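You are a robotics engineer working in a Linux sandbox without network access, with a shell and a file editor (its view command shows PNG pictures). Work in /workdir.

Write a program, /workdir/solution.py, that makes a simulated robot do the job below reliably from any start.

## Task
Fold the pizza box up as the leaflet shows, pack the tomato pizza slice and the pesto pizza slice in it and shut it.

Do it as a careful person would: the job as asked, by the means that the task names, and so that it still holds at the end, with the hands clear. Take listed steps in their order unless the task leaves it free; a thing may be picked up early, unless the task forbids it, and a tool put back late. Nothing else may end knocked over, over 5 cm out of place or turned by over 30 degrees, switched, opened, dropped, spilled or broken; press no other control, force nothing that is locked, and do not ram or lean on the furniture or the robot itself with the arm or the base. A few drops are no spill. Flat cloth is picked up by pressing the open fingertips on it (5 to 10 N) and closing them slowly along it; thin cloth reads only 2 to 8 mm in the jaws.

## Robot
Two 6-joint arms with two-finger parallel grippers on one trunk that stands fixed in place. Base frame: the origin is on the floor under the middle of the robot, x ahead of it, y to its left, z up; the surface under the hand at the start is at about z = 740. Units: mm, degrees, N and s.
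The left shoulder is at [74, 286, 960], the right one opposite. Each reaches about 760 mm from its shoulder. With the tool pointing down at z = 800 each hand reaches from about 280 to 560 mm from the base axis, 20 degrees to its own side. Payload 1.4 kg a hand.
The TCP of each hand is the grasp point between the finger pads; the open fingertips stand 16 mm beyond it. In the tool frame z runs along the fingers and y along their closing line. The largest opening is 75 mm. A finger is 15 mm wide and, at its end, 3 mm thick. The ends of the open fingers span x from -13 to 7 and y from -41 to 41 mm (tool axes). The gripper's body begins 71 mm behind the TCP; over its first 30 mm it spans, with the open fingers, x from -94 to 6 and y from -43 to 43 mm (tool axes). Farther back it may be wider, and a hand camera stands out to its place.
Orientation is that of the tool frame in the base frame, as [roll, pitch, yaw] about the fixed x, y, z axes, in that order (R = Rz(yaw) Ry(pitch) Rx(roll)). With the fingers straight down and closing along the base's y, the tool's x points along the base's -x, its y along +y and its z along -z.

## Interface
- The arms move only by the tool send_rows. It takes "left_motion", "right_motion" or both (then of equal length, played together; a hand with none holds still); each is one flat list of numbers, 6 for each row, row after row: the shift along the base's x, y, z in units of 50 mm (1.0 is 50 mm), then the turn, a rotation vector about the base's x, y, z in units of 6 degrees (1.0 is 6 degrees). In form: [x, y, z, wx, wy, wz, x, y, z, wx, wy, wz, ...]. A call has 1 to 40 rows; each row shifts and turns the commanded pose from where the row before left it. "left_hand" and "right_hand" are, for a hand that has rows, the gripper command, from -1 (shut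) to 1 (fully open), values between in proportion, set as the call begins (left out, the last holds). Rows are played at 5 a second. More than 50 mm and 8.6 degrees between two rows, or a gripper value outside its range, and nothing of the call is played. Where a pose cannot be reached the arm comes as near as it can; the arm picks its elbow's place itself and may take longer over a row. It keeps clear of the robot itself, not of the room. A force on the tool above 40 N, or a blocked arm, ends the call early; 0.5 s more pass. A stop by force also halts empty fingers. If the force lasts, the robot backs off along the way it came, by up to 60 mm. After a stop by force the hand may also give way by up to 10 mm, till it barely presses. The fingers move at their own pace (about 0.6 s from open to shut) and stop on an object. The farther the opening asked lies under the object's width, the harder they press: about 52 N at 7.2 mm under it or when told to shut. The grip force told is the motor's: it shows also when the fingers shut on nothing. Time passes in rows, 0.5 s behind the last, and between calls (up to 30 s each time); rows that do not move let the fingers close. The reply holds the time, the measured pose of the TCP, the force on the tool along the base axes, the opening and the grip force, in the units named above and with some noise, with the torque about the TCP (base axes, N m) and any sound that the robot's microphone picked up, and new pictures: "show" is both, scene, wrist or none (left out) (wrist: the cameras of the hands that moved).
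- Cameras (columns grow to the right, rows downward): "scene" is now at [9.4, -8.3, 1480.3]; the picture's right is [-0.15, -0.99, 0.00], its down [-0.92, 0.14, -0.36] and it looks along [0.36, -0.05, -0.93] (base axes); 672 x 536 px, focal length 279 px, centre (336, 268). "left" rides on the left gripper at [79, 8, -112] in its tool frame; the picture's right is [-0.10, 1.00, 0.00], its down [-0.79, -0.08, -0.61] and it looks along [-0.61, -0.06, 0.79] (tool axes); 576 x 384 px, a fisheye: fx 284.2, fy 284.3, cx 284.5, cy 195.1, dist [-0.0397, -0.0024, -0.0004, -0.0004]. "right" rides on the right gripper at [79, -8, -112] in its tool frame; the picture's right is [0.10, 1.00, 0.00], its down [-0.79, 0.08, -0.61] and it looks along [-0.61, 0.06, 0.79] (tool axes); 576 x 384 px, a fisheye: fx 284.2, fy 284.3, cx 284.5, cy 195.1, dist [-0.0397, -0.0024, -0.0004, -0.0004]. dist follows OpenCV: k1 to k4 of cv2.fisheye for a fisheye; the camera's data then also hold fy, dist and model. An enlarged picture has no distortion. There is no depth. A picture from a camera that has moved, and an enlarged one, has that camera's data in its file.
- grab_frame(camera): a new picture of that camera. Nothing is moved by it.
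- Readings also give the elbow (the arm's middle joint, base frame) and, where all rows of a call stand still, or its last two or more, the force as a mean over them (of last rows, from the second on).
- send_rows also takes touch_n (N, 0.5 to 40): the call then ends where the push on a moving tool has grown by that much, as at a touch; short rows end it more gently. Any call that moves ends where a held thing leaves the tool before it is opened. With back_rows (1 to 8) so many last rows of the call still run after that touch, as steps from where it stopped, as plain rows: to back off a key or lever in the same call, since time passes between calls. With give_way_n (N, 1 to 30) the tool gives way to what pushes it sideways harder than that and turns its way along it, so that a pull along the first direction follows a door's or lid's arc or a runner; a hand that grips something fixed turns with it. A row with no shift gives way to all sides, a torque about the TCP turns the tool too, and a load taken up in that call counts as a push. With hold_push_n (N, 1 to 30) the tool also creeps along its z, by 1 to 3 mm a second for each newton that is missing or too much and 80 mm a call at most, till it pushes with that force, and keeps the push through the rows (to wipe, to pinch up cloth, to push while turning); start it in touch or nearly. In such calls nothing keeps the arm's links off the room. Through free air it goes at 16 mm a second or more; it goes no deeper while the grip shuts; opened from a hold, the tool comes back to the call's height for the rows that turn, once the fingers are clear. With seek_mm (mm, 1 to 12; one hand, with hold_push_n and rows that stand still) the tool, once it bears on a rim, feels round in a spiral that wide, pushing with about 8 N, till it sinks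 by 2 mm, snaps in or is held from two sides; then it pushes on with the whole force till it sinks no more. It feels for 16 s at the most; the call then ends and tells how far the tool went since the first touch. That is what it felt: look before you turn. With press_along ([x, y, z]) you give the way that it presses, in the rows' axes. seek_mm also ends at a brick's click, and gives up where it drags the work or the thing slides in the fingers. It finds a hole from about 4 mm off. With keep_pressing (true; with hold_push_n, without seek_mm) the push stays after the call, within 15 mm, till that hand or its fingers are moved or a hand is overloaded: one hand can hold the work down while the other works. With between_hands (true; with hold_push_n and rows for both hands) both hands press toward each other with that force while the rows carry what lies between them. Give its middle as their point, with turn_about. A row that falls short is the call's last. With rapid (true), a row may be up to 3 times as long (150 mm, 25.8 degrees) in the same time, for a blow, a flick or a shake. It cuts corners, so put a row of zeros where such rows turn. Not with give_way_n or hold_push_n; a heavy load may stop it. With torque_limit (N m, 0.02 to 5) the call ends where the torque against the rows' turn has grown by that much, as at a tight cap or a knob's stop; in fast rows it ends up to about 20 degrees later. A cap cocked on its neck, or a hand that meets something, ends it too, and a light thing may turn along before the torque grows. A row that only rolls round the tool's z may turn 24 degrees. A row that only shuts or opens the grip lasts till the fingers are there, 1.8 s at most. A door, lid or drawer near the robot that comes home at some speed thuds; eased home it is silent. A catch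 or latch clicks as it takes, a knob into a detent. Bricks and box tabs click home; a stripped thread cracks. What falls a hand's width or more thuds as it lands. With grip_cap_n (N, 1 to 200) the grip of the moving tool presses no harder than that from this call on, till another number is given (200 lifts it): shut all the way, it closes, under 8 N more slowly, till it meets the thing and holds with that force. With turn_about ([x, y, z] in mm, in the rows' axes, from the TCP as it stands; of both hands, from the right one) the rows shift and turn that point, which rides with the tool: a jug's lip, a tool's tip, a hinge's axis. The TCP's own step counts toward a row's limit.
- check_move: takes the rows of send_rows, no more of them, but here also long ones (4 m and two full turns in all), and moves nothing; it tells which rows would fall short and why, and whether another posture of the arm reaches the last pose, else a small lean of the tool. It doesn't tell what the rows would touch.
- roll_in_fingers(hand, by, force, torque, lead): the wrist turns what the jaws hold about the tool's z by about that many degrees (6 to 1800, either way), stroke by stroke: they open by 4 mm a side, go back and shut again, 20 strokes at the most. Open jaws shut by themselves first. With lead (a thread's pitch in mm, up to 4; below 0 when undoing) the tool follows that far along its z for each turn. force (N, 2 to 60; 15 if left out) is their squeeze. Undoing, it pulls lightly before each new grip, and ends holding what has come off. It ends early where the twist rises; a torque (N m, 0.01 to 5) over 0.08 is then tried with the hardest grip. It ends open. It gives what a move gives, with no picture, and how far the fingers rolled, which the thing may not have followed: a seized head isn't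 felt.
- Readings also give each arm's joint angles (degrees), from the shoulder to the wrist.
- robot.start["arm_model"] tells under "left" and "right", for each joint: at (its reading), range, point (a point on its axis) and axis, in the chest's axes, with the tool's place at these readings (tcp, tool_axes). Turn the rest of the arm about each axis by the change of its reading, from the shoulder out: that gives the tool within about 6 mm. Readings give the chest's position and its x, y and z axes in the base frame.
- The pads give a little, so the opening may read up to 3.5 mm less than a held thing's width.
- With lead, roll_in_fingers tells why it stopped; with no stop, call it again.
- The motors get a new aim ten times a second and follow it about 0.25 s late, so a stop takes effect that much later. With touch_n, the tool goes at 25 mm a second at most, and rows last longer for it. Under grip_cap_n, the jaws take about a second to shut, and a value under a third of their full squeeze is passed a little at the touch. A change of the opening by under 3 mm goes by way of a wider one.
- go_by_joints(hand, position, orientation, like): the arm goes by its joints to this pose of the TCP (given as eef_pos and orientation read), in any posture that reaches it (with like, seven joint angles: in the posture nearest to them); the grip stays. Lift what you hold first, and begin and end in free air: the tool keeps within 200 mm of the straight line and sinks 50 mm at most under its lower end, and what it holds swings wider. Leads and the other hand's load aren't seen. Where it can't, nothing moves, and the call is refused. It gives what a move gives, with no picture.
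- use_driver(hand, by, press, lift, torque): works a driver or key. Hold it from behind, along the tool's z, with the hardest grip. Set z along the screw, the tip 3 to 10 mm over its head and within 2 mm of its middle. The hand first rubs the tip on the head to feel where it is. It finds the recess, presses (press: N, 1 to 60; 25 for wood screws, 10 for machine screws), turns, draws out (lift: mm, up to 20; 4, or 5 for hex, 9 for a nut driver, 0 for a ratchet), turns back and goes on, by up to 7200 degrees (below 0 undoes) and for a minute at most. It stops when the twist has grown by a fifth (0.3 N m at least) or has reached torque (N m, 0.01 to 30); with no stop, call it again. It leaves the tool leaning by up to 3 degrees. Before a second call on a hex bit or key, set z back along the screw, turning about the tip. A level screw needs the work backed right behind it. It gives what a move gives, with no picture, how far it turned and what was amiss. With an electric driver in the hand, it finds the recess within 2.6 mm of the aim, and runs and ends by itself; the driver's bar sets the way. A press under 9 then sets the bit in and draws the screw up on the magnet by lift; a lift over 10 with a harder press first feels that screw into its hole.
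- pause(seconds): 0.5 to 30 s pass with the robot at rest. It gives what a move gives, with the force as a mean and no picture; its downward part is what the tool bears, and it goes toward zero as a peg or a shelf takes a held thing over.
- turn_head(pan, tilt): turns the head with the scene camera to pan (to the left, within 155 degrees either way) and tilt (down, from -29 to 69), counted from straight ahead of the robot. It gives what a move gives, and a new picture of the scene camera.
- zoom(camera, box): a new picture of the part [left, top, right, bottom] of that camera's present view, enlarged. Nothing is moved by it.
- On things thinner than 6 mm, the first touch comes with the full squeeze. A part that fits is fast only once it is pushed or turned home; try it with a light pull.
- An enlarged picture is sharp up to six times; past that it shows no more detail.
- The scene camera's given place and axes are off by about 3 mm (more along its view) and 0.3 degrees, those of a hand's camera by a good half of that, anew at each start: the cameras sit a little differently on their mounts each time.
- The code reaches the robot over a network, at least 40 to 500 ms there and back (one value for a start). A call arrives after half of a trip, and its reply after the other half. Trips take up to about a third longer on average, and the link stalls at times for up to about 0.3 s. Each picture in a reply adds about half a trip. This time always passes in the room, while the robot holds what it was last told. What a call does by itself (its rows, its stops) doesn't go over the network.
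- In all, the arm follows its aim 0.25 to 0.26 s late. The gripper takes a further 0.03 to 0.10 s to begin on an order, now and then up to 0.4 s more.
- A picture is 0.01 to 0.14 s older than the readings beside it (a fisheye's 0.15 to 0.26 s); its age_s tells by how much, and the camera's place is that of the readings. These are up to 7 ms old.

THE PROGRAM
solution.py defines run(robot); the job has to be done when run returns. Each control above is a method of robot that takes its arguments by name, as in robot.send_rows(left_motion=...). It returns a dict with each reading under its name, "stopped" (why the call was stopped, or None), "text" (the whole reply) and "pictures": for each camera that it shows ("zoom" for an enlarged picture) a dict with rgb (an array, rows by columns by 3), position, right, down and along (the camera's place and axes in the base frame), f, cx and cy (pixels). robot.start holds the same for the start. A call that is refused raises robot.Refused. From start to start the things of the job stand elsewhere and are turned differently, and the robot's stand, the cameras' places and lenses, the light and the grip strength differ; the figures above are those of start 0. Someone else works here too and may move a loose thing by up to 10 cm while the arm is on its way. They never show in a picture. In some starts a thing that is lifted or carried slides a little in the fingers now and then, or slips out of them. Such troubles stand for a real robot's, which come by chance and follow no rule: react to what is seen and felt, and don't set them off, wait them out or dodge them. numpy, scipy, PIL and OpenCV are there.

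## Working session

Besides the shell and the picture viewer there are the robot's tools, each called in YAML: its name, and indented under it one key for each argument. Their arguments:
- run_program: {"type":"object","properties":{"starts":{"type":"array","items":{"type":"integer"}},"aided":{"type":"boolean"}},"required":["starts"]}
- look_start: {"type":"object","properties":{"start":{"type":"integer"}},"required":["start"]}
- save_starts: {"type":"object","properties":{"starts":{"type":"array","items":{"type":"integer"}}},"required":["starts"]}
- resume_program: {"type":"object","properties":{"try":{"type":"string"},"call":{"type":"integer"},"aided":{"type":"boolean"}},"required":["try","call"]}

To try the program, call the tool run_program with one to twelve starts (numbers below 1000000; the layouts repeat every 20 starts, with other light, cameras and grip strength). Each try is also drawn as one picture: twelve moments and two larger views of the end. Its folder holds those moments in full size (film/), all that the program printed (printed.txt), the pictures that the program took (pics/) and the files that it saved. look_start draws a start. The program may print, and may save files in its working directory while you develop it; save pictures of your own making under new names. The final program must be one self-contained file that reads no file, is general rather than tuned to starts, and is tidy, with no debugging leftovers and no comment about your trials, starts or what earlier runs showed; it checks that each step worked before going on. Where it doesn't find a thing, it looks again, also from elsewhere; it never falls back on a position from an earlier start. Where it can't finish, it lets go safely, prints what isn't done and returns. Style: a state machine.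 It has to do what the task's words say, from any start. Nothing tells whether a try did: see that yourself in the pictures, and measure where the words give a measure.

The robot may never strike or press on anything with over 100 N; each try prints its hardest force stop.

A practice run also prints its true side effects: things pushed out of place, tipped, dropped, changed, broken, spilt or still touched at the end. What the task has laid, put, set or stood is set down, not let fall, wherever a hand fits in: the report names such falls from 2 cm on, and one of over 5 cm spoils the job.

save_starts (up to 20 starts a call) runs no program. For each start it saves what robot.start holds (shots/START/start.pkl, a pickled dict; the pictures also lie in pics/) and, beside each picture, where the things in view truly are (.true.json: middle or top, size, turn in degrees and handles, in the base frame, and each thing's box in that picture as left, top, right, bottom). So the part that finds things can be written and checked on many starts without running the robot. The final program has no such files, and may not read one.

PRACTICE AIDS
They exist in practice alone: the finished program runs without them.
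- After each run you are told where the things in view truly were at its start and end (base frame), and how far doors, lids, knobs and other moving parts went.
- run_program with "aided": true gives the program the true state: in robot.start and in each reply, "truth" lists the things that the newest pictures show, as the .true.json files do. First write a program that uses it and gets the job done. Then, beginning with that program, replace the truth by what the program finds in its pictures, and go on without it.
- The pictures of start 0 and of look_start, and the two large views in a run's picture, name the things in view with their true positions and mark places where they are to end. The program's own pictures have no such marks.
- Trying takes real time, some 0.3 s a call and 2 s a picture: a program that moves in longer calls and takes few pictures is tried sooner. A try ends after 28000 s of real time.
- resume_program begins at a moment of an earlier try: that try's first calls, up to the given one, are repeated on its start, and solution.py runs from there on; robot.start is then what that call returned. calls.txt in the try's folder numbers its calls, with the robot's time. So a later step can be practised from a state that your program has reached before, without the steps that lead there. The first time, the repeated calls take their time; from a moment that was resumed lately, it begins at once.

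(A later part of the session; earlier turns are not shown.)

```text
truly, at the start (base frame, mm): pizza box middle [251.0, 49.0, 741.0], turned -23.0 degrees; tomato pizza slice middle [309.0, -332.0, 763.0], turned 17.0 degrees; pizza box inside top [251.0, 51.0, 743.0], turned -23.0 degrees; pesto pizza slice middle [286.0, -235.0, 763.0], turned 10.0 degrees; serving board middle [297.0, -283.0, 746.0], turned 14.0 degrees; pizza box front wall middle [210.0, -48.0, 741.0], turned to -0.0 degrees (shut 90.0, open 0.0); pizza box wall top middle [201.0, -68.0, 741.0], turned to 0.0 degrees (shut 90.0, open 0.0); pizza box right front ear middle [301.0, -87.0, 741.0], turned to 0.0 degrees (shut 90.0, open 0.0); pizza box right side middle [343.0, 10.0, 741.0], turned to 0.0 degrees (shut 90.0, open 0.0); pizza box inner wall middle [193.0, -88.0, 741.0], turned to 0.0 degrees (shut 90.0, open 0.0); pizza box left front ear middle [117.0, -10.0, 741.0], turned to 0.0 degrees (shut 90.0, open 0.0); pizza box left side middle [158.0, 88.0, 741.0], turned to 0.0 degrees (shut 90.0, open 0.0); pizza box back wall middle [291.0, 146.0, 741.0], turned to -0.0 degrees (shut 90.0, open 0.0); pizza box right back ear middle [383.0, 107.0, 741.0], turned to 0.0 degrees (shut 90.0, open 0.0); pizza box left back ear middle [199.0, 184.0, 741.0], turned to 0.0 degrees (shut 90.0, open 0.0); leaflet middle [566.0, 51.0, 873.0], turned -90.0 degrees
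truly, at the end (base frame, mm): pizza box middle [346.0, 100.0, 741.0], turned 0.0 degrees; tomato pizza slice middle [309.0, -332.0, 763.0], turned 17.0 degrees; pizza box inside top [346.0, 102.0, 743.0], turned 0.0 degrees; pesto pizza slice middle [286.0, -235.0, 763.0], turned 10.0 degrees; pizza box left back ear middle [285.0, 184.0, 761.0], turned to 87.7 degrees (shut 90.0, open 0.0); pizza box right back ear middle [408.0, 184.0, 761.0], turned to 86.7 degrees (shut 90.0, open 0.0); pizza box back wall middle [347.0, 205.0, 741.0], turned to -0.0 degrees (shut 90.0, open 0.0); pizza box inner wall middle [345.0, -18.0, 771.0], turned to 83.7 degrees (shut 90.0, open 0.0); pizza box right side middle [428.0, 99.0, 760.0], turned to 87.2 degrees (shut 90.0, open 0.0); pizza box left side middle [263.0, 100.0, 760.0], turned to 85.9 degrees (shut 90.0, open 0.0); pizza box left front ear middle [285.0, 16.0, 761.0], turned to 86.6 degrees (shut 90.0, open 0.0); pizza box right front ear middle [405.0, 15.0, 761.0], turned to 87.4 degrees (shut 90.0, open 0.0); pizza box front wall middle [345.0, -5.0, 746.0], turned to 15.3 degrees (shut 90.0, open 0.0); pizza box lid middle [347.0, 305.0, 741.0], turned to 0.0 degrees (shut 90.0, open 0.0); pizza box right lid wing middle [438.0, 307.0, 742.0], turned to 0.0 degrees (shut 90.0, open 0.0); pizza box left lid wing middle [257.0, 308.0, 742.0], turned to 0.1 degrees (shut 90.0, open 0.0)
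truly, parts that move: pizza box front wall turns from 90 (shut) to 0 (open) degrees: -0 at the start, -0.2 to 90.8 on the way, 15.3 at the end; pizza box wall top turns from 90 (shut) to 0 (open) degrees: 0 at the start, -2.7 to 98.4 on the way, 23.9 at the end; pizza box right front ear turns from 90 (shut) to 0 (open) degrees: 0 at the start, -27.7 to 146.9 on the way, 87.4 at the end; pizza box right side turns from 90 (shut) to 0 (open) degrees: 0 at the start, 0 to 145.7 on the way, 87.2 at the end; pizza box inner wall turns from 90 (shut) to 0 (open) degrees: 0 at the start, -1.4 to 140 on the way, 83.7 at the end; pizza box left front ear turns from 90 (shut) to 0 (open) degrees: 0 at the start, -17 to 149.3 on the way, 86.6 at the end; pizza box left side turns from 90 (shut) to 0 (open) degrees: 0 at the start, 0 to 143.6 on the way, 85.9 at the end; pizza box back wall turns from 90 (shut) to 0 (open) degrees: -0 at the start, -1.2 to 0.5 on the way, -0 at the end
front_wall: the front wall has not stayed rolled in
front_wall: the front wall has not stayed rolled in
front_wall: the front wall has not stayed rolled in
front_wall: the front wall has not stayed rolled in
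front_wall: the front wall has not stayed rolled in
front_wall: the front wall has not stayed rolled in
front_wall: the front wall has not stayed rolled in
Not done: the front wall is not rolled in with its tabs home; the wings and the flap of the lid are not folded; the back wall is not up; the slices are not both packed; the lid is not shut.

start 48: the program ran to its end; ended at 1370 s after 464 calls; force stops 0; side effects: none; picture: runs/080_start48/film.png
truly, at the start (base frame, mm): pizza box middle [290.0, 194.0, 741.0], turned 49.0 degrees; tomato pizza slice middle [433.0, -151.0, 763.0], turned -104.0 degrees; pizza box inside top [289.0, 195.0, 743.0], turned 49.0 degrees; pesto pizza slice middle [529.0, -180.0, 763.0], turned -111.0 degrees; pizza box front wall middle [369.0, 124.0, 741.0], turned to -0.0 degrees (shut 90.0, open 0.0); pizza box left front ear middle [304.0, 49.0, 741.0], turned to 0.0 degrees (shut 90.0, open 0.0); pizza box wall top middle [386.0, 110.0, 741.0], turned to 0.0 degrees (shut 90.0, open 0.0); pizza box left side middle [224.0, 118.0, 741.0], turned to 0.0 degrees (shut 90.0, open 0.0); pizza box inner wall middle [402.0, 96.0, 741.0], turned to 0.0 degrees (shut 90.0, open 0.0); pizza box right front ear middle [436.0, 199.0, 741.0], turned to 0.0 degrees (shut 90.0, open 0.0); pizza box right side middle [356.0, 269.0, 741.0], turned to 0.0 degrees (shut 90.0, open 0.0); pizza box back wall middle [211.0, 263.0, 741.0], turned to -0.0 degrees (shut 90.0, open 0.0); pizza box left back ear middle [146.0, 188.0, 741.0], turned to 0.0 degrees (shut 90.0, open 0.0); pizza box right back ear middle [277.0, 338.0, 741.0], turned to 0.0 degrees (shut 90.0, open 0.0); pizza box lid middle [136.0, 329.0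, 741.0], turned to -0.0 degrees (shut 90.0, open 0.0); slim beaker middle [400.0, -690.0, 796.0], turned -90.0 degrees
truly, at the end (base frame, mm): pizza box middle [354.0, 107.0, 741.0], turned 2.0 degrees; tomato pizza slice middle [318.0, 104.0, 754.0], turned -88.0 degrees; pizza box inside top [354.0, 109.0, 743.0], turned 2.0 degrees; pesto pizza slice middle [387.0, 107.0, 754.0], turned -89.0 degrees; slim beaker middle [400.0, -690.0, 796.0], turned -90.0 degrees; beaker ring middle [257.0, -739.0, 748.0], turned -82.0 degrees; pizza box left back ear middle [291.0, 188.0, 760.0], turned to 89.2 degrees (shut 90.0, open 0.0); pizza box back wall middle [351.0, 194.0, 760.0], turned to 87.0 degrees (shut 90.0, open 0.0); spacer tube middle [430.0, -800.0, 790.0], turned -90.0 degrees; pizza box right back ear middle [411.0, 192.0, 760.0], turned to 89.2 degrees (shut 90.0, open 0.0); leaflet middle [616.0, 362.0, 873.0], turned -84.0 degrees; pizza box left lid wing middle [277.0, 109.0, 761.0], turned to 89.5 degrees (shut 90.0, open 0.0); pizza box lid middle [354.0, 114.0, 775.0], turned to 95.3 degrees (shut 90.0, open 0.0); pizza box left side middle [272.0, 104.0, 760.0], turned to 89.5 degrees (shut 90.0, open 0.0)
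truly, parts that move: pizza box front wall turns from 90 (shut) to 0 (open) degrees: -0 at the start, -0 to 90.7 on the way, 89.2 at the end; pizza box left front ear turns from 90 (shut) to 0 (open) degrees: 0 at the start, -25.5 to 149.9 on the way, 89.5 at the end; pizza box wall top turns from 90 (shut) to 0 (open) degrees: 0 at the start, 0 to 98.4 on the way, 81.2 at the end; pizza box left side turns from 90 (shut) to 0 (open) degrees: 0 at the start, 0 to 144.9 on the way, 89.5 at the end; pizza box inner wall turns from 90 (shut) to 0 (open) degrees: 0 at the start, -0.4 to 120.6 on the way, 97.6 at the end; pizza box right front ear turns from 90 (shut) to 0 (open) degrees: 0 at the start, -18.5 to 149.3 on the way, 89.4 at the end; pizza box right side turns from 90 (shut) to 0 (open) degrees: 0 at the start, 0 to 144.2 on the way, 89.5 at the end; pizza box back wall turns from 90 (shut) to 0 (open) degrees: -0 at the start, -0.9 to 90.7 on the way, 87 at the end

start 50: the program ran to its end; ended at 1994 s after 665 calls; force stops 1, the hardest at 40 N; side effects: none; picture: runs/080_start50/film.png
truly, at the start (base frame, mm): pizza box middle [303.0, 47.0, 741.0], turned -16.0 degrees; tomato pizza slice middle [360.0, -261.0, 763.0], turned 93.0 degrees; pizza box inside top [304.0, 49.0, 743.0], turned -16.0 degrees; pesto pizza slice middle [260.0, -262.0, 763.0], turned 86.0 degrees; serving board middle [310.0, -261.0, 746.0], turned 90.0 degrees; pizza box lid flap middle [386.0, 336.0, 741.0], turned to 0.0 degrees (shut 90.0, open 0.0); pizza box inner wall middle [263.0, -96.0, 741.0], turned to 0.0 degrees (shut 90.0, open 0.0); pizza box right front ear middle [370.0, -82.0, 741.0], turned to 0.0 degrees (shut 90.0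, open 0.0); pizza box wall top middle [268.0, -75.0, 741.0], turned to 0.0 degrees (shut 90.0, open 0.0); pizza box front wall middle [274.0, -54.0, 741.0], turned to -0.0 degrees (shut 90.0, open 0.0); pizza box left lid wing middle [273.0, 272.0, 741.0], turned to 0.0 degrees (shut 90.0, open 0.0); pizza box lid middle [360.0, 244.0, 741.0], turned to 0.0 degrees (shut 90.0, open 0.0); pizza box right lid wing middle [448.0, 222.0, 741.0], turned to 0.0 degrees (shut 90.0, open 0.0); pizza box left front ear middle [178.0, -27.0, 741.0], turned to 0.0 degrees (shut 90.0, open 0.0); pizza box right side middle [400.0, 19.0, 741.0], turned to 0.0 degrees (shut 90.0, open 0.0); pizza box back wall middle [332.0, 148.0, 741.0], turned to -0.0 degrees (shut 90.0, open 0.0)
truly, at the end (base frame, mm): pizza box middle [347.0, 105.0, 741.0], turned 0.0 degrees; tomato pizza slice middle [381.0, 107.0, 754.0], turned 91.0 degrees; pizza box inside top [347.0, 107.0, 743.0], turned 0.0 degrees; pesto pizza slice middle [309.0, 108.0, 754.0], turned 91.0 degrees; serving board middle [310.0, -261.0, 746.0], turned 90.0 degrees; pizza box left back ear middle [286.0, 188.0, 760.0], turned to 89.2 degrees (shut 90.0, open 0.0); pizza box back wall middle [346.0, 193.0, 760.0], turned to 86.7 degrees (shut 90.0, open 0.0); pizza box right back ear middle [407.0, 189.0, 760.0], turned to 89.2 degrees (shut 90.0, open 0.0); slim beaker middle [400.0, -840.0, 796.0], turned -90.0 degrees; pizza box left lid wing middle [269.0, 110.0, 761.0], turned to 89.5 degrees (shut 90.0, open 0.0)
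truly, parts that move: pizza box lid flap turns from 90 (shut) to 0 (open) degrees: 0 at the start, 0 to 114 on the way, 83.8 at the end; pizza box inner wall turns from 90 (shut) to 0 (open) degrees: 0 at the start, -0.7 to 111.6 on the way, 97.4 at the end; pizza box right front ear turns from 90 (shut) to 0 (open) degrees: 0 at the start, -18.5 to 148.4 on the way, 89.4 at the end; pizza box wall top turns from 90 (shut) to 0 (open) degrees: 0 at the start, -0.1 to 98.1 on the way, 81.3 at the end; pizza box front wall turns from 90 (shut) to 0 (open) degrees: -0 at the start, -0 to 90.7 on the way, 89.2 at the end; pizza box left lid wing turns from 90 (shut) to 0 (open) degrees: 0 at the start, 0 to 157.4 on the way, 89.5 at the end; pizza box lid turns from 90 (shut) to 0 (open) degrees: 0 at the start, -0.6 to 95.8 on the way, 95.6 at the end; pizza box right lid wing turns from 90 (shut) to 0 (open) degrees: 0 at the start, 0 to 159.6 on the way, 93.4 at the end

start 52: the program ran to its end; ended at 1583 s after 534 calls; force stops 0; side effects: none; picture: runs/080_start52/film.png
truly, at the start (base frame, mm): pizza box middle [413.0, 233.0, 741.0], turned -30.0 degrees; tomato pizza slice middle [512.0, -158.0, 763.0], turned -128.0 degrees; pizza box inside top [414.0, 234.0, 743.0], turned -30.0 degrees; pesto pizza slice middle [587.0, -223.0, 763.0], turned -135.0 degrees; pizza box front wall middle [360.0, 141.0, 741.0], turned to -0.0 degrees (shut 90.0, open 0.0); pizza box wall top middle [350.0, 122.0, 741.0], turned to 0.0 degrees (shut 90.0, open 0.0); pizza box left front ear middle [273.0, 190.0, 741.0], turned to 0.0 degrees (shut 90.0, open 0.0); pizza box inner wall middle [339.0, 104.0, 741.0], turned to 0.0 degrees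 (shut 90.0, open 0.0); pizza box left side middle [326.0, 283.0, 741.0], turned to 0.0 degrees (shut 90.0, open 0.0); pizza box right front ear middle [447.0, 91.0, 741.0], turned to 0.0 degrees (shut 90.0, open 0.0); pizza box right side middle [500.0, 183.0, 741.0], turned to 0.0 degrees (shut 90.0, open 0.0); pizza box back wall middle [465.0, 324.0, 741.0], turned to -0.0 degrees (shut 90.0, open 0.0); pizza box left back ear middle [378.0, 373.0, 741.0], turned to 0.0 degrees (shut 90.0, open 0.0); pizza box right back ear middle [551.0, 274.0, 741.0], turned to 0.0 degrees (shut 90.0, open 0.0); slim beaker middle [450.0, -690.0, 796.0], turned -90.0 degrees; pizza box lid middle [515.0, 411.0, 741.0], turned to 0.0 degrees (shut 90.0, open 0.0)
truly, at the end (base frame, mm): pizza box middle [347.0, 98.0, 741.0], turned 1.0 degrees; tomato pizza slice middle [317.0, 98.0, 754.0], turned -89.0 degrees; pizza box inside top [347.0, 100.0, 743.0], turned 1.0 degrees; pesto pizza slice middle [387.0, 95.0, 754.0], turned -89.0 degrees; beaker ring middle [307.0, -739.0, 748.0], turned -82.0 degrees; slim beaker middle [450.0, -690.0, 796.0], turned -90.0 degrees; pizza box left back ear middle [285.0, 181.0, 760.0], turned to 89.2 degrees (shut 90.0, open 0.0); pizza box back wall middle [346.0, 186.0, 760.0], turned to 86.6 degrees (shut 90.0, open 0.0); pizza box right back ear middle [406.0, 182.0, 760.0], turned to 89.2 degrees (shut 90.0, open 0.0); spacer tube middle [480.0, -800.0, 790.0], turned -90.0 degrees
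truly, parts that move: pizza box front wall turns from 90 (shut) to 0 (open) degrees: -0 at the start, -0.1 to 90.8 on the way, 89.2 at the end; pizza box wall top turns from 90 (shut) to 0 (open) degrees: 0 at the start, 0 to 98.5 on the way, 81 at the end; pizza box left front ear turns from 90 (shut) to 0 (open) degrees: 0 at the start, -39 to 148.6 on the way, 89.5 at the end; pizza box inner wall turns from 90 (shut) to 0 (open) degrees: 0 at the start, -1.4 to 109.5 on the way, 97.8 at the end; pizza box left side turns from 90 (shut) to 0 (open) degrees: 0 at the start, 0 to 148.7 on the way, 89.5 at the end; pizza box right front ear turns from 90 (shut) to 0 (open) degrees: 0 at the start, -14.1 to 145.7 on the way, 89.4 at the end; pizza box right side turns from 90 (shut) to 0 (open) degrees: 0 at the start, 0 to 142.7 on the way, 89.5 at the end; pizza box back wall turns from 90 (shut) to 0 (open) degrees: -0 at the start, -1.1 to 90.7 on the way, 86.6 at the end
ears: a pose of the left hand is out of reach

start 54: the program ran to its end; ended at 1771 s after 618 calls; force stops 2, the hardest at 40 N; side effects: none; picture: runs/080_start54/film.png
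truly, at the start (base frame, mm): pizza box middle [363.0, 202.0, 741.0], turned -16.0 degrees; tomato pizza slice middle [617.0, -101.0, 763.0], turned 61.0 degrees; pizza box inside top [363.0, 203.0, 743.0], turned -16.0 degrees; pesto pizza slice middle [532.0, -48.0, 763.0], turned 54.0 degrees; pizza box left side middle [266.0, 229.0, 741.0], turned to 0.0 degrees (shut 90.0, open 0.0); pizza box back wall middle [392.0, 303.0, 741.0], turned to -0.0 degrees (shut 90.0, open 0.0); pizza box left back ear middle [296.0, 329.0, 741.0], turned to 0.0 degrees (shut 90.0, open 0.0); pizza box front wall middle [334.0, 100.0, 741.0], turned to -0.0 degrees (shut 90.0, open 0.0); pizza box left front ear middle [238.0, 127.0, 741.0], turned to 0.0 degrees (shut 90.0, open 0.0); pizza box right side middle [459.0, 174.0, 741.0], turned to 0.0 degrees (shut 90.0, open 0.0); pizza box wall top middle [328.0, 79.0, 741.0], turned to 0.0 degrees (shut 90.0, open 0.0); pizza box inner wall middle [322.0, 59.0, 741.0], turned to 0.0 degrees (shut 90.0, open 0.0); pizza box right back ear middle [487.0, 275.0, 741.0], turned to 0.0 degrees (shut 90.0, open 0.0); pizza box right front ear middle [430.0, 72.0, 741.0], turned to 0.0 degrees (shut 90.0, open 0.0); pizza box lid middle [419.0, 399.0, 741.0], turned to 0.0 degrees (shut 90.0, open 0.0); pizza box left lid wing middle [333.0, 426.0, 741.0], turned to 0.0 degrees (shut 90.0, open 0.0)
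truly, at the end (base frame, mm): pizza box middle [338.0, 105.0, 741.0], turned -1.0 degrees; tomato pizza slice middle [300.0, 116.0, 754.0], turned 91.0 degrees; pizza box inside top [338.0, 107.0, 743.0], turned -1.0 degrees; pesto pizza slice middle [377.0, 108.0, 754.0], turned 90.0 degrees; beaker ring middle [357.0, -689.0, 748.0], turned -82.0 degrees; slim beaker middle [500.0, -640.0, 796.0], turned -90.0 degrees; pizza box left back ear middle [279.0, 190.0, 760.0], turned to 89.2 degrees (shut 90.0, open 0.0); pizza box back wall middle [339.0, 193.0, 760.0], turned to 86.8 degrees (shut 90.0, open 0.0); pizza box right back ear middle [400.0, 188.0, 760.0], turned to 89.2 degrees (shut 90.0, open 0.0); spacer tube middle [530.0, -750.0, 790.0], turned -90.0 degrees; pizza box left lid wing middle [261.0, 111.0, 761.0], turned to 90.3 degrees (shut 90.0, open 0.0)
truly, parts that move: pizza box left side turns from 90 (shut) to 0 (open) degrees: 0 at the start, 0 to 142.8 on the way, 89.5 at the end; pizza box back wall turns from 90 (shut) to 0 (open) degrees: -0 at the start, -0.5 to 90.7 on the way, 86.8 at the end; pizza box left back ear turns from 90 (shut) to 0 (open) degrees: 0 at the start, -19.9 to 149.3 on the way, 89.2 at the end; pizza box front wall turns from 90 (shut) to 0 (open) degrees: -0 at the start, -0.1 to 90.7 on the way, 89.3 at the end; pizza box left front ear turns from 90 (shut) to 0 (open) degrees: 0 at the start, -19.9 to 150.4 on the way, 89.5 at the end; pizza box right side turns from 90 (shut) to 0 (open) degrees: 0 at the start, 0 to 145.3 on the way, 89.5 at the end; pizza box wall top turns from 90 (shut) to 0 (open) degrees: 0 at the start, 0 to 98.3 on the way, 81.3 at the end; pizza box inner wall turns from 90 (shut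) to 0 (open) degrees: 0 at the start, -1.3 to 110.3 on the way, 97.6 at the end

start 58: the program ran to its end; ended at 1536 s after 569 calls; force stops 3, the hardest at 40 N; side effects: none; picture: runs/080_start58/film.png
truly, at the start (base frame, mm): pizza box middle [452.0, 62.0, 741.0], turned -13.0 degrees; tomato pizza slice middle [501.0, -224.0, 763.0], turned 92.0 degrees; pizza box inside top [452.0, 64.0, 743.0], turned -13.0 degrees; pesto pizza slice middle [401.0, -222.0, 763.0], turned 85.0 degrees; serving board middle [451.0, -223.0, 746.0], turned 89.0 degrees; pizza box inner wall middle [419.0, -83.0, 741.0], turned to 0.0 degrees (shut 90.0, open 0.0); pizza box wall top middle [424.0, -62.0, 741.0], turned to 0.0 degrees (shut 90.0, open 0.0); pizza box left lid wing middle [409.0, 285.0, 741.0], turned to 0.0 degrees (shut 90.0, open 0.0); pizza box front wall middle [429.0, -40.0, 741.0], turned to -0.0 degrees (shut 90.0, open 0.0); pizza box left front ear middle [331.0, -19.0, 741.0], turned to 0.0 degrees (shut 90.0, open 0.0); pizza box right front ear middle [526.0, -63.0, 741.0], turned to 0.0 degrees (shut 90.0, open 0.0); pizza box lid flap middle [519.0, 356.0, 741.0], turned to 0.0 degrees (shut 90.0, open 0.0); pizza box left back ear middle [378.0, 186.0, 741.0], turned to 0.0 degrees (shut 90.0, open 0.0); pizza box lid middle [497.0, 262.0, 741.0], turned to 0.0 degrees (shut 90.0, open 0.0); pizza box left side middle [354.0, 85.0, 741.0], turned to 0.0 degrees (shut 90.0, open 0.0); pizza box back wall middle [475.0, 165.0, 741.0], turned to -0.0 degrees (shut 90.0, open 0.0)
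truly, at the end (base frame, mm): pizza box middle [386.0, 95.0, 741.0], turned -1.0 degrees; tomato pizza slice middle [351.0, 101.0, 754.0], turned 89.0 degrees; pizza box inside top [386.0, 96.0, 743.0], turned -1.0 degrees; pesto pizza slice middle [424.0, 96.0, 754.0], turned 89.0 degrees; pizza box left back ear middle [327.0, 179.0, 760.0], turned to 89.2 degrees (shut 90.0, open 0.0); serving board middle [451.0, -223.0, 746.0], turned 89.0 degrees; pizza box back wall middle [387.0, 183.0, 760.0], turned to 86.2 degrees (shut 90.0, open 0.0); beaker ring middle [406.0, -839.0, 748.0], turned -82.0 degrees
truly, parts that move: pizza box inner wall turns from 90 (shut) to 0 (open) degrees: 0 at the start, -0.2 to 109.8 on the way, 97.8 at the end; pizza box wall top turns from 90 (shut) to 0 (open) degrees: 0 at the start, -0.1 to 98.4 on the way, 81.1 at the end; pizza box left lid wing turns from 90 (shut) to 0 (open) degrees: 0 at the start, 0 to 161.3 on the way, 90.2 at the end; pizza box front wall turns from 90 (shut) to 0 (open) degrees: -0 at the start, -0 to 90.7 on the way, 89.3 at the end; pizza box left front ear turns from 90 (shut) to 0 (open) degrees: 0 at the start, -73.2 to 149.4 on the way, 89.5 at the end; pizza box right front ear turns from 90 (shut) to 0 (open) degrees: 0 at the start, -10.3 to 148.6 on the way, 89.4 at the end; pizza box lid flap turns from 90 (shut) to 0 (open) degrees: 0 at the start, 0 to 107.2 on the way, 83 at the end; pizza box left back ear turns from 90 (shut) to 0 (open) degrees: 0 at the start, -73.2 to 145.5 on the way, 89.2 at the end
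```

```bash
cd /workdir; ls; wc -l src/*.py; cat L; cat V; cat ST; ls runs | tail -15
```

```text
L
S
ST
V
b.sh
dev
dev_v1
geo.py
m.png
mk.py
mont.py
pics
rect.py
runs
shots
solution.py
src
src_v1
src_v2
src_v3
src_v4
src_v5
src_v6
src_v7
start0
t
  100 src/a_geometry.py
   97 src/b_blank.py
  193 src/c_arm.py
  390 src/d_sight.py
   60 src/e_room.py
   50 src/e_slices.py
  211 src/f_motion.py
  132 src/g_places.py
  292 src/h_folds.py
  126 src/i_lid.py
  178 src/j_pack.py
  124 src/k_job.py
 1953 total
# L run [from] [to]
awk -v a=${2:-0} -v b=${3:-9999} '{n=($1=="NOTE")?$2:$1} n+0>=a&&n+0<=b' runs/$1/log.txt | grep -v "heard: a.*click" | sed "s/(the readings are.*//; s/; the commanded.*//; s/'//g; s/  */ /g; s/ stroke//" | cut -c1-${W:-150}
# V run from to [names to keep]
awk -v a=$2 -v b=$3 '/^[0-9]/{n=$1} n>=a&&n<=b' runs/$1/verb.txt | python3 -c "
import sys,re
keep='${4:-side}'.split(',')
for l in sys.stdin:
    l=re.sub(r'([a-z]+[+-]?)=(-?\d+) ?',lambda m:m[0] if any(m[1].startswith(k) for k in keep) else '',l.replace('Grasp(hand=','').replace('flip=','').replace('pitch=',''))
    print(re.sub(r' +',' ',re.sub(r':\d+ ',' ',l)).replace('[ ','[').rstrip()[:170])"
# ST run-prefix : stroke sequences
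for d in runs/$1*; do echo -n "${d#*start}: "; grep ' stroke ' $d/log.txt | python3 -c "
import sys,re
last=None;o=''
for l in sys.stdin:
    m=re.search(r'stroke (\S+) \(.(\w).*true (-?\d+) ?(-?\d+ )?',l)
    if m[1]!=last: o+=' |'+m[1]+m[2]; last=m[1]
    o+=' '+m[3]
print(o)"; done
079_start56
079_start57
079_start59
080_start40
080_start42
080_start44
080_start46
080_start47
080_start48
080_start49
080_start50
080_start52
080_start54
080_start58
080_start59
```

```bash
cd /workdir; cat src/h_folds.py
```

```text
# --------------------------------------------------------------------------- folding

LENGTH = {'side': 36.5, 'wing': 29.0, 'flap': 28.6, 'top': 40.3}
STROKE_PRESS, STROKE_PULL, STROKE_ROLL = 22, 3.5, 24
SPARE, WALL_GRIP = 5, 7.8
EDGE_GRIPS, EDGE_SPOTS = (15, 20, 18, 22), (0, 12, -6)
ROLL_IN = [(70, 1, -35, 0), (64, 14, -35, 0), (56, 30, -35, 0), (44, 44, -35, 0), (28, 54, -35, 36),
           (12, 59, -35, 36), (-3, 60, -35, 36), (-14, 57, -30, 36), (-22, 51, -20, 36),
           (-26, 44, -10, 36), (-27, 35, 0, 36), (-26, 26, 0, 36), (-24, 18, 0, 36)]
CATCH = [(-21, 45, -35, 75), (-30, 54, -35, 75), (-39, 64, -35, 75), (-49, 71, -35, 75), (-58, 72, -35, 75),
         (-47, 64, -35, 62), (-38, 55, -35, 49), (-29, 47, -35, 36), (-24, 42, -27, 29), (-21, 36, -17, 24),
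         (-20, 30, -8, 23), (-21, 24, 0, 24), (-24, 18, 0, 27)]
FRONT_GUESSES = [dict(front=front, top=top, inner=inner) for front, top, inner in (
    (90, 78, 100), (53, 43, 16), (52, 55, 64), (34, 80, 98), (25, 15, 5))]


class Grasp(namedtuple('Grasp', 'hand flip pitch')):
    """Hand poses with the jaws across a crease.

    In a crease's frame the origin is on the hinge, +x points to the panel that is folded and
    +z up. A positive roll leans the hand the way the panel folds.
    """

    def axes(self, roll):
        return turn(-Y, roll) @ turn(X, self.pitch) @ down(-90 * self.flip)

    def at(self, x, z, roll, width, push=None):
        """The inner fingertip at a point."""
        heel = 6 * abs(sin(self.pitch))
        return Pose(self.axes(roll), vec(x + width / 2 * cos(roll), 0, z + heel + width / 2 * sin(roll)), push)

    def astride(self, x, width, roll, height=0.0, push=None, share=1.0):
        """The inner fingertip over the card, or pushing on it with a share of the push."""
        pose = self.at(x, HALF + height + 3 * sin(max(roll, 0)), roll, width, push)
        return pose._replace(at=-self.flip * Y * width / 2 * share)


def grasps(hands, *pitches):
    return [Grasp(hand, flip, pitch) for pitch in (0, *pitches) for hand in hands for flip in (1, -1)]


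def outer_face(radius, angle):
    """A point on the underside of a folded panel, from the top of the card at its hinge."""
    return vec(radius * cos(angle) + HALF * sin(angle), radius * sin(angle) - HALF * cos(angle) - HALF)


def stance(length, angle):
    """The inner fingertip's place and the roll at which open jaws just span a panel's edge."""
    edge = outer_face(length, angle)
    depth = min(20, edge[1] + 3)
    inner = max(-50, edge[0] - math.sqrt(70 ** 2 + depth ** 2 - edge[1] ** 2))
    way = edge - (inner, 0)
    roll = bearing(*way) - math.degrees(math.asin(depth / np.linalg.norm(way)))
    return inner, roll - 0.5 if angle < 15 else max(roll, 0)


def over_front(yaw, lean, z, press=None):
    return Pose(down(yaw, lean), vec(0, -81, z), None if press is None else -Z * press)


def pressing_role(hands, leans):
    return {(hand, yaw, lean): [over_front(yaw, lean, 40, 18), over_front(yaw, lean, 65)]
            for lean in leans for hand in hands for yaw in (90, -90)}


class Folder(Planner):
    """Makes the folds."""

    def __init__(self, robot):
        super().__init__(robot)
        self.firmness, self.swept = 1, False

    def crease(self, name, along=0):
        """A crease's frame in the box frame."""
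        panel = PANELS[name]
        axes = np.array([np.cross(Z, panel.axis), -panel.axis, Z]).T
        return self.belief.panel(panel.parent) * Frame(axes, panel.hinge - panel.axis * along)

    def tilt(self, name):
        """How far a panel's free edge has come up."""
        return self.belief.angle(name) + (name == 'top') * 0.83 * self.belief.angle('inner')

    def fold(self, name, wanted, least, goal=None, hold=0):
        """Strokes a panel until it stays up; card springs back, so it is bent on to a goal."""
        count, self.firmness = 0, 1
        while name not in self.belief.finished and self.tilt(name) < least - np.clip(count - 6, 0, 5):
            if count == 14:
                raise Trouble('the %s does not stay up' % name)
            angle = self.tilt(name)
            bent = self.stroke(name, goal, hold, count * (angle < 10))
            if bent and angle > wanted - 25:
                goal = min(170, goal + 6)
            elif bent and self.tilt(name) < min(angle + 8, 55):
                self.belief.expect(name, 0, 12)
            count += 1
        if goal and name not in self.belief.finished:
            self.belief.finish(name, min(self.tilt(name), wanted))

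    def stance(self, name):
        return stance(LENGTH[name.strip('+-')], self.tilt(name))

    def stroke_role(self, name, along=0):
        inner, roll = self.stance(name)
        push, crease = vec(-STROKE_PULL, 0, -STROKE_PRESS), self.crease(name, along)
        return {g: [placed(crease, pose) for pose in (
            g.astride(inner, 40, STROKE_ROLL, 0, push, 1.4), g.astride(inner, OPEN, roll, 0, push),
            g.astride(inner + SPARE, OPEN, roll, 8), g.astride(inner + SPARE, OPEN, roll, 45))]
            for g in grasps(HANDS, -10, 10)}

    def stroke(self, name, goal, hold, attempt):
        """One finger holds the card down inside the crease, the other draws the panel's edge up."""
        along, grip = EDGE_SPOTS[attempt % 3], EDGE_GRIPS[attempt % 4]

        def hover(height):
            inner, roll = self.stance(name)
            return placed(self.crease(name, along), grasp.astride(inner + SPARE, OPEN, roll, height))

        role = self.stroke_role(name, along)
        if 'wing' in name and self.tilt(name) < 10 and attempt % 5 < 4:
            upright = {grasp: poses for grasp, poses in role.items() if not grasp.pitch}
            role = upright if self.best_spot([upright])[0] >= FAIR else role
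        grasp = self.arrange(role)
        hand = grasp.hand
        self.approach(hand, hover(45), OPEN)
        self.look(hand, self.do(hand, self.belief.box, hover(8), step=12, still=2, show='wrist'))
        angle, arm = self.tilt(name), self.arms[hand]
        try:
            over = bent = self.draw_up(name, grasp, self.belief.box * self.crease(name, along), goal, hold, grip)
            self.firmness = min(1, self.firmness + 0.04)
        except Trouble:
            bent, over = False, goal and angle > 20 and arm.width < 42
            self.firmness = max(0.7, self.firmness - 0.1)
            self.do(hand, HOME, self.feasible(hand, self.here(hand)), width=arm.width + 15, cap=200)
        self.lift_off(hand, 14)
        self.belief.loosen(PLACE, [14, 14, 3, 0])
        children = [child for child in CREASES if PANELS[child].parent == name]
        self.belief.unsettle(children, 16 if over and goal > 140 else 8)
        if name == 'top':
            self.belief.unsettle([name], 5)
        else:
            self.belief.expect(name, max(angle, 0.6 * (goal - 15)) if over else angle + 12, 19)
        self.look(hand, self.rise(hand, width=OPEN))
        if goal and self.tilt(name) > 84:
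            self.belief.loosen(PLACE, [8, 8, 2, 0])
            self.belief.unsettle([name], 6)
            self.belief.update(hand, self.overlook(hand, self.belief.box(50 * Y)))
        return bent

    def draw_up(self, name, grasp, site, goal, hold, grip):
        """The stroke itself. Returns whether it has bent the panel on to the goal."""
        hand, arm = grasp.hand, self.arms[grasp.hand]
        length, angle, (inner, roll) = LENGTH[name.strip('+-')], self.tilt(name), self.stance(name)
        low, first, trim = angle < 15, angle < 10 or not goal, np.zeros(3)

        def pressing(width, press, share, pull=STROKE_PULL):
            push = vec(-pull, 0, -STROKE_PRESS * self.firmness * press) + trim * press
            return grasp.astride(inner, width, roll, 0, push, share)

        way_down = [grasp.astride(inner + SPARE, OPEN, roll, 4)]
        inner += SPARE * (angle < 10 and name != 'top')
        way_down += [grasp.astride(inner, OPEN, roll, height) for height in (3, -1)]
        self.do(hand, site, *way_down, pressing(OPEN, 0.7, 0.6 if low else 1, 0), step=5)
        self.do(hand, site, pressing(71, 0.8, 0.7 if low else 1, STROKE_PULL / 2), width=58, cap=5, still=2, step=5)
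        if angle < 4:
            inner = max(inner, (site.inverse() * self.belief.tool(hand))(-grasp.flip * Y * arm.width / 2)[0])
        pose = pressing(arm.width, 0.9, 0.85 if low else 1)
        self.do(hand, site, pose, step=6)
        trim = np.clip((pose.push - site.R.T @ arm.pushing()) * (1, 0, 1), -4, 4)
        end = outer_face(0.78 * length, goal or 0) - (inner, 0)
        if goal and angle > 55:
            roll = max(roll, min(STROKE_ROLL, bearing(-inner, 0.62 * length)))
            self.do(hand, site, pressing(arm.width, 1, 1.2), angle=3, step=8)
        self.do(hand, site, pressing(arm.width, 1, 0.9 if low else 1), still=2, step=5,
                width=length + 4 if first else np.linalg.norm(end), cap=15 if angle < 10 else 13.5)
        if goal and angle < 4 and grip > 15:
            rolls = roll + 4, roll + 4, roll + 6.5, roll + 9, roll + 13, 19
            caps = 15, grip, grip + 1, grip + 3, grip + 2, 15
        else:
            rolls = (9, 19) if first else (max(roll, 14), STROKE_ROLL)
            caps = (15, 15) if angle < 10 else (11, 8.5)
        for roll, cap in zip(rolls, caps):
            self.do(hand, site, pressing(arm.width - 1, 1, 1.4), cap=cap, angle=3, step=8)
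            if first and arm.squeeze < 3:
                break
        closed = max(np.linalg.norm(end), -inner) + 4
        if not first and closed <= arm.width < closed + 12:
            self.do(hand, site, pressing(arm.width - 6, 1, 1.4), cap=12, angle=3, step=8, still=1)
        bent = not first and angle > 16 and arm.width < closed
        if bent:
            self.do(hand, site, pressing(arm.width - 2, 1, 1.2), cap=22, angle=3, step=4, still=2)
            roll = min(STROKE_ROLL, bearing(*end))
            self.do(hand, site, pressing(np.linalg.norm(end), 0.8, 0.7, STROKE_PULL / 2), angle=3, step=4, still=1)
            self.pause(hold)
        width = min(OPEN, arm.width + 25)
        self.do(hand, site, pressing(width, 0.4, 1, 0), pressing(width, 0.2, 1, 0), width=width, cap=200, step=8)
        return bent

    def fold_ear(self, name):
        """Pinches an ear from above and turns it well past square about its upright crease."""
        side, end = (1 if name[-1] == '+' else -1), (1 if name.startswith('back') else -1)
        corner, goal = flat(81.5 * side, 83.2 * end, 90 * end), 150

        def at(yaw, angle, z=24, out=0, push=None):
            return placed(corner * flat(0, 0, angle * side * end), Pose(down(yaw), vec(31, -out * side * end, z), push))

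        angle = self.belief.angle(name)
        hand, yaw = self.arrange({(hand, yaw): [at(yaw, a) for a in np.linspace(goal, angle, 6)] + [at(yaw, angle, 60)]
                                  for hand in HANDS for yaw in (0, 180)})
        self.belief.unsettle([name], 16)
        self.approach(hand, at(yaw, angle, 58), 48)
        box, angle, out = self.belief.box, self.belief.angle(name), 26 * cos(self.belief.angle('side' + name[-1]))
        self.do(hand, box, at(yaw, angle, 48, out), at(yaw, angle, 24, out), step=12)
        self.do(hand, box, at(yaw, angle), width=0, still=3)
        if self.arms[hand].width < 0.8:
            self.belief.expect(name, max(-42, angle - 50) if angle > -25 else 65, 16)
            raise Trouble('the %s is not in the fingers' % name)
        self.do(hand, box, *(at(yaw, a, push=-Z * 5) for a in np.linspace(angle, goal, 20)[1:]), angle=8.5)
        self.pause(15)
        self.do(hand, box, *(at(yaw, a, push=-Z * 2) for a in np.linspace(goal, 100, 7)[1:]), angle=8.5)
        self.do(hand, HOME, self.here(hand), width=24)
        self.belief.loosen(PLACE, [10, 10, 3, 0])
        self.belief.expect(name, 87, 16)
        self.look(hand, self.rise(hand))
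        if self.belief.angle(name) < 60:
            raise Trouble('the %s does not stay in' % name)
        self.belief.finish(name, 87)

    def roll_front(self):
        """Sweeps the front wall up, rolls its top over the ears and squeezes the inner wall in."""
        middle, crease, arm = flat(0, 35, -90, HALF), self.crease('front'), self.arms['right']
        curled = self.swept or self.tilt('top') > 62
        way = CATCH if curled else [(95, 2, -35, 0), (72, 1, -35, 0)] + ROLL_IN
        holder, grasp, presser = self.arrange(
            {g: [placed(middle, g.astride(0, 0, 20, 0, -Z * 20)), placed(middle, g.astride(0, 0, 20, 70))]
             for g in grasps(['left'], -10, 10)},
            {g: [placed(crease, g.at(*point)) for point in [(-26, 1, 0, 28)] + way[::2]]
             for g in grasps(['right'], -10, 10, -20, 20)},
            pressing_role(['right'], (-10, -20)), leeway=30)
        self.park('right')
        self.approach('left', placed(middle, holder.astride(0, 0, 20, 70)), 0)
        self.press_down('left', self.belief.box * middle, holder.astride(0, 0, 20), 20)
        self.approach('right', placed(crease, raised(grasp.at(*way[0]), 43)), way[0][3])
        site = self.belief.box * crease
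        self.do('right', site, grasp.at(*way[0]), grasp.at(*way[1]), step=8)
        for point in way[2:]:
            push = site.R.T @ arm.pushing() * (1, 0, 1)
            push *= min(1, 14 / np.linalg.norm(push))
            self.do('right', site, grasp.at(*point, push), width=point[3], step=6, angle=4)
        self.swept = not curled
        self.do('right', site, grasp.at(-26, 15, 0, 28, -Z * 5), width=28, still=1, step=4)
        self.do('right', site, grasp.at(-26, 1.5, 0, 28, -Z * 8), step=3)
        self.do('right', site, grasp.at(-26, 5, 0, 28, 0 * Z), step=3)
        self.do('right', site, grasp.at(-8, 6, 0, 10, 0 * Z), width=0, still=4, step=3)
        self.do('right', site, grasp.at(-8, 7, 0, 10, 0 * Z), width=WALL_GRIP, still=4)
        for width in (WALL_GRIP + 5, WALL_GRIP) if arm.squeeze > 18 else ():
            self.do('right', site, grasp.at(-8, 7, 0, 10, 0 * Z), width=width, still=4)
        self.do('right', site, grasp.at(-8, 1.5, 0, 10, -Z * 18), step=2, still=1)
        self.do('right', site, grasp.at(-8, 1.5, 0, 10, -Z * 7), step=4)
        self.do('right', site, grasp.at(-10, 4, 0, 16, -Z), width=18, step=4, still=1)
        self.do('right', HOME, self.here('right'), width=66, still=2)
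        self.belief.loosen(PLACE, [4, 4, 1, 0])
        self.check_front('right')
        self.press_front(*presser)
        self.lift_off('left', 70)

    def check_front(self, hand):
        reply = self.rise(hand)
        self.belief.decide(hand, Picture(reply['pictures'][hand]), FRONT_GUESSES)
        self.look(hand, reply)
        if not self.front_in():
            raise Trouble('the front wall has not stayed rolled in')

    def front_in(self):
        return self.belief.angle('front') > 75 and self.belief.angle('top') + self.belief.angle('inner') > 150

    def press_front(self, hand, *way):
        """Presses on the front wall's top until its tabs click into the slots."""
        self.approach(hand, over_front(*way, 65), 66)
        box = self.belief.box
        self.do(hand, box, over_front(*way, 52), step=8)
        self.reach(box, tries=2, **{hand: [over_front(*way, 44)]})
        for press in (10, 18, 24):
            self.do(hand, box, over_front(*way, 40, press), step=3)
            if press > 10 and self.heard.count('click') > 1:
                break
        self.do(hand, box, over_front(*way, 41, 0), step=6)
        if self.heard.count('click') < 2:
            self.check_front(hand)
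            raise Trouble('the tabs have not clicked home')
        self.lift_off(hand, 30)
        for name in ('front', 'top', 'inner', 'side-', 'side+'):
            self.belief.finish(name, 89)
```

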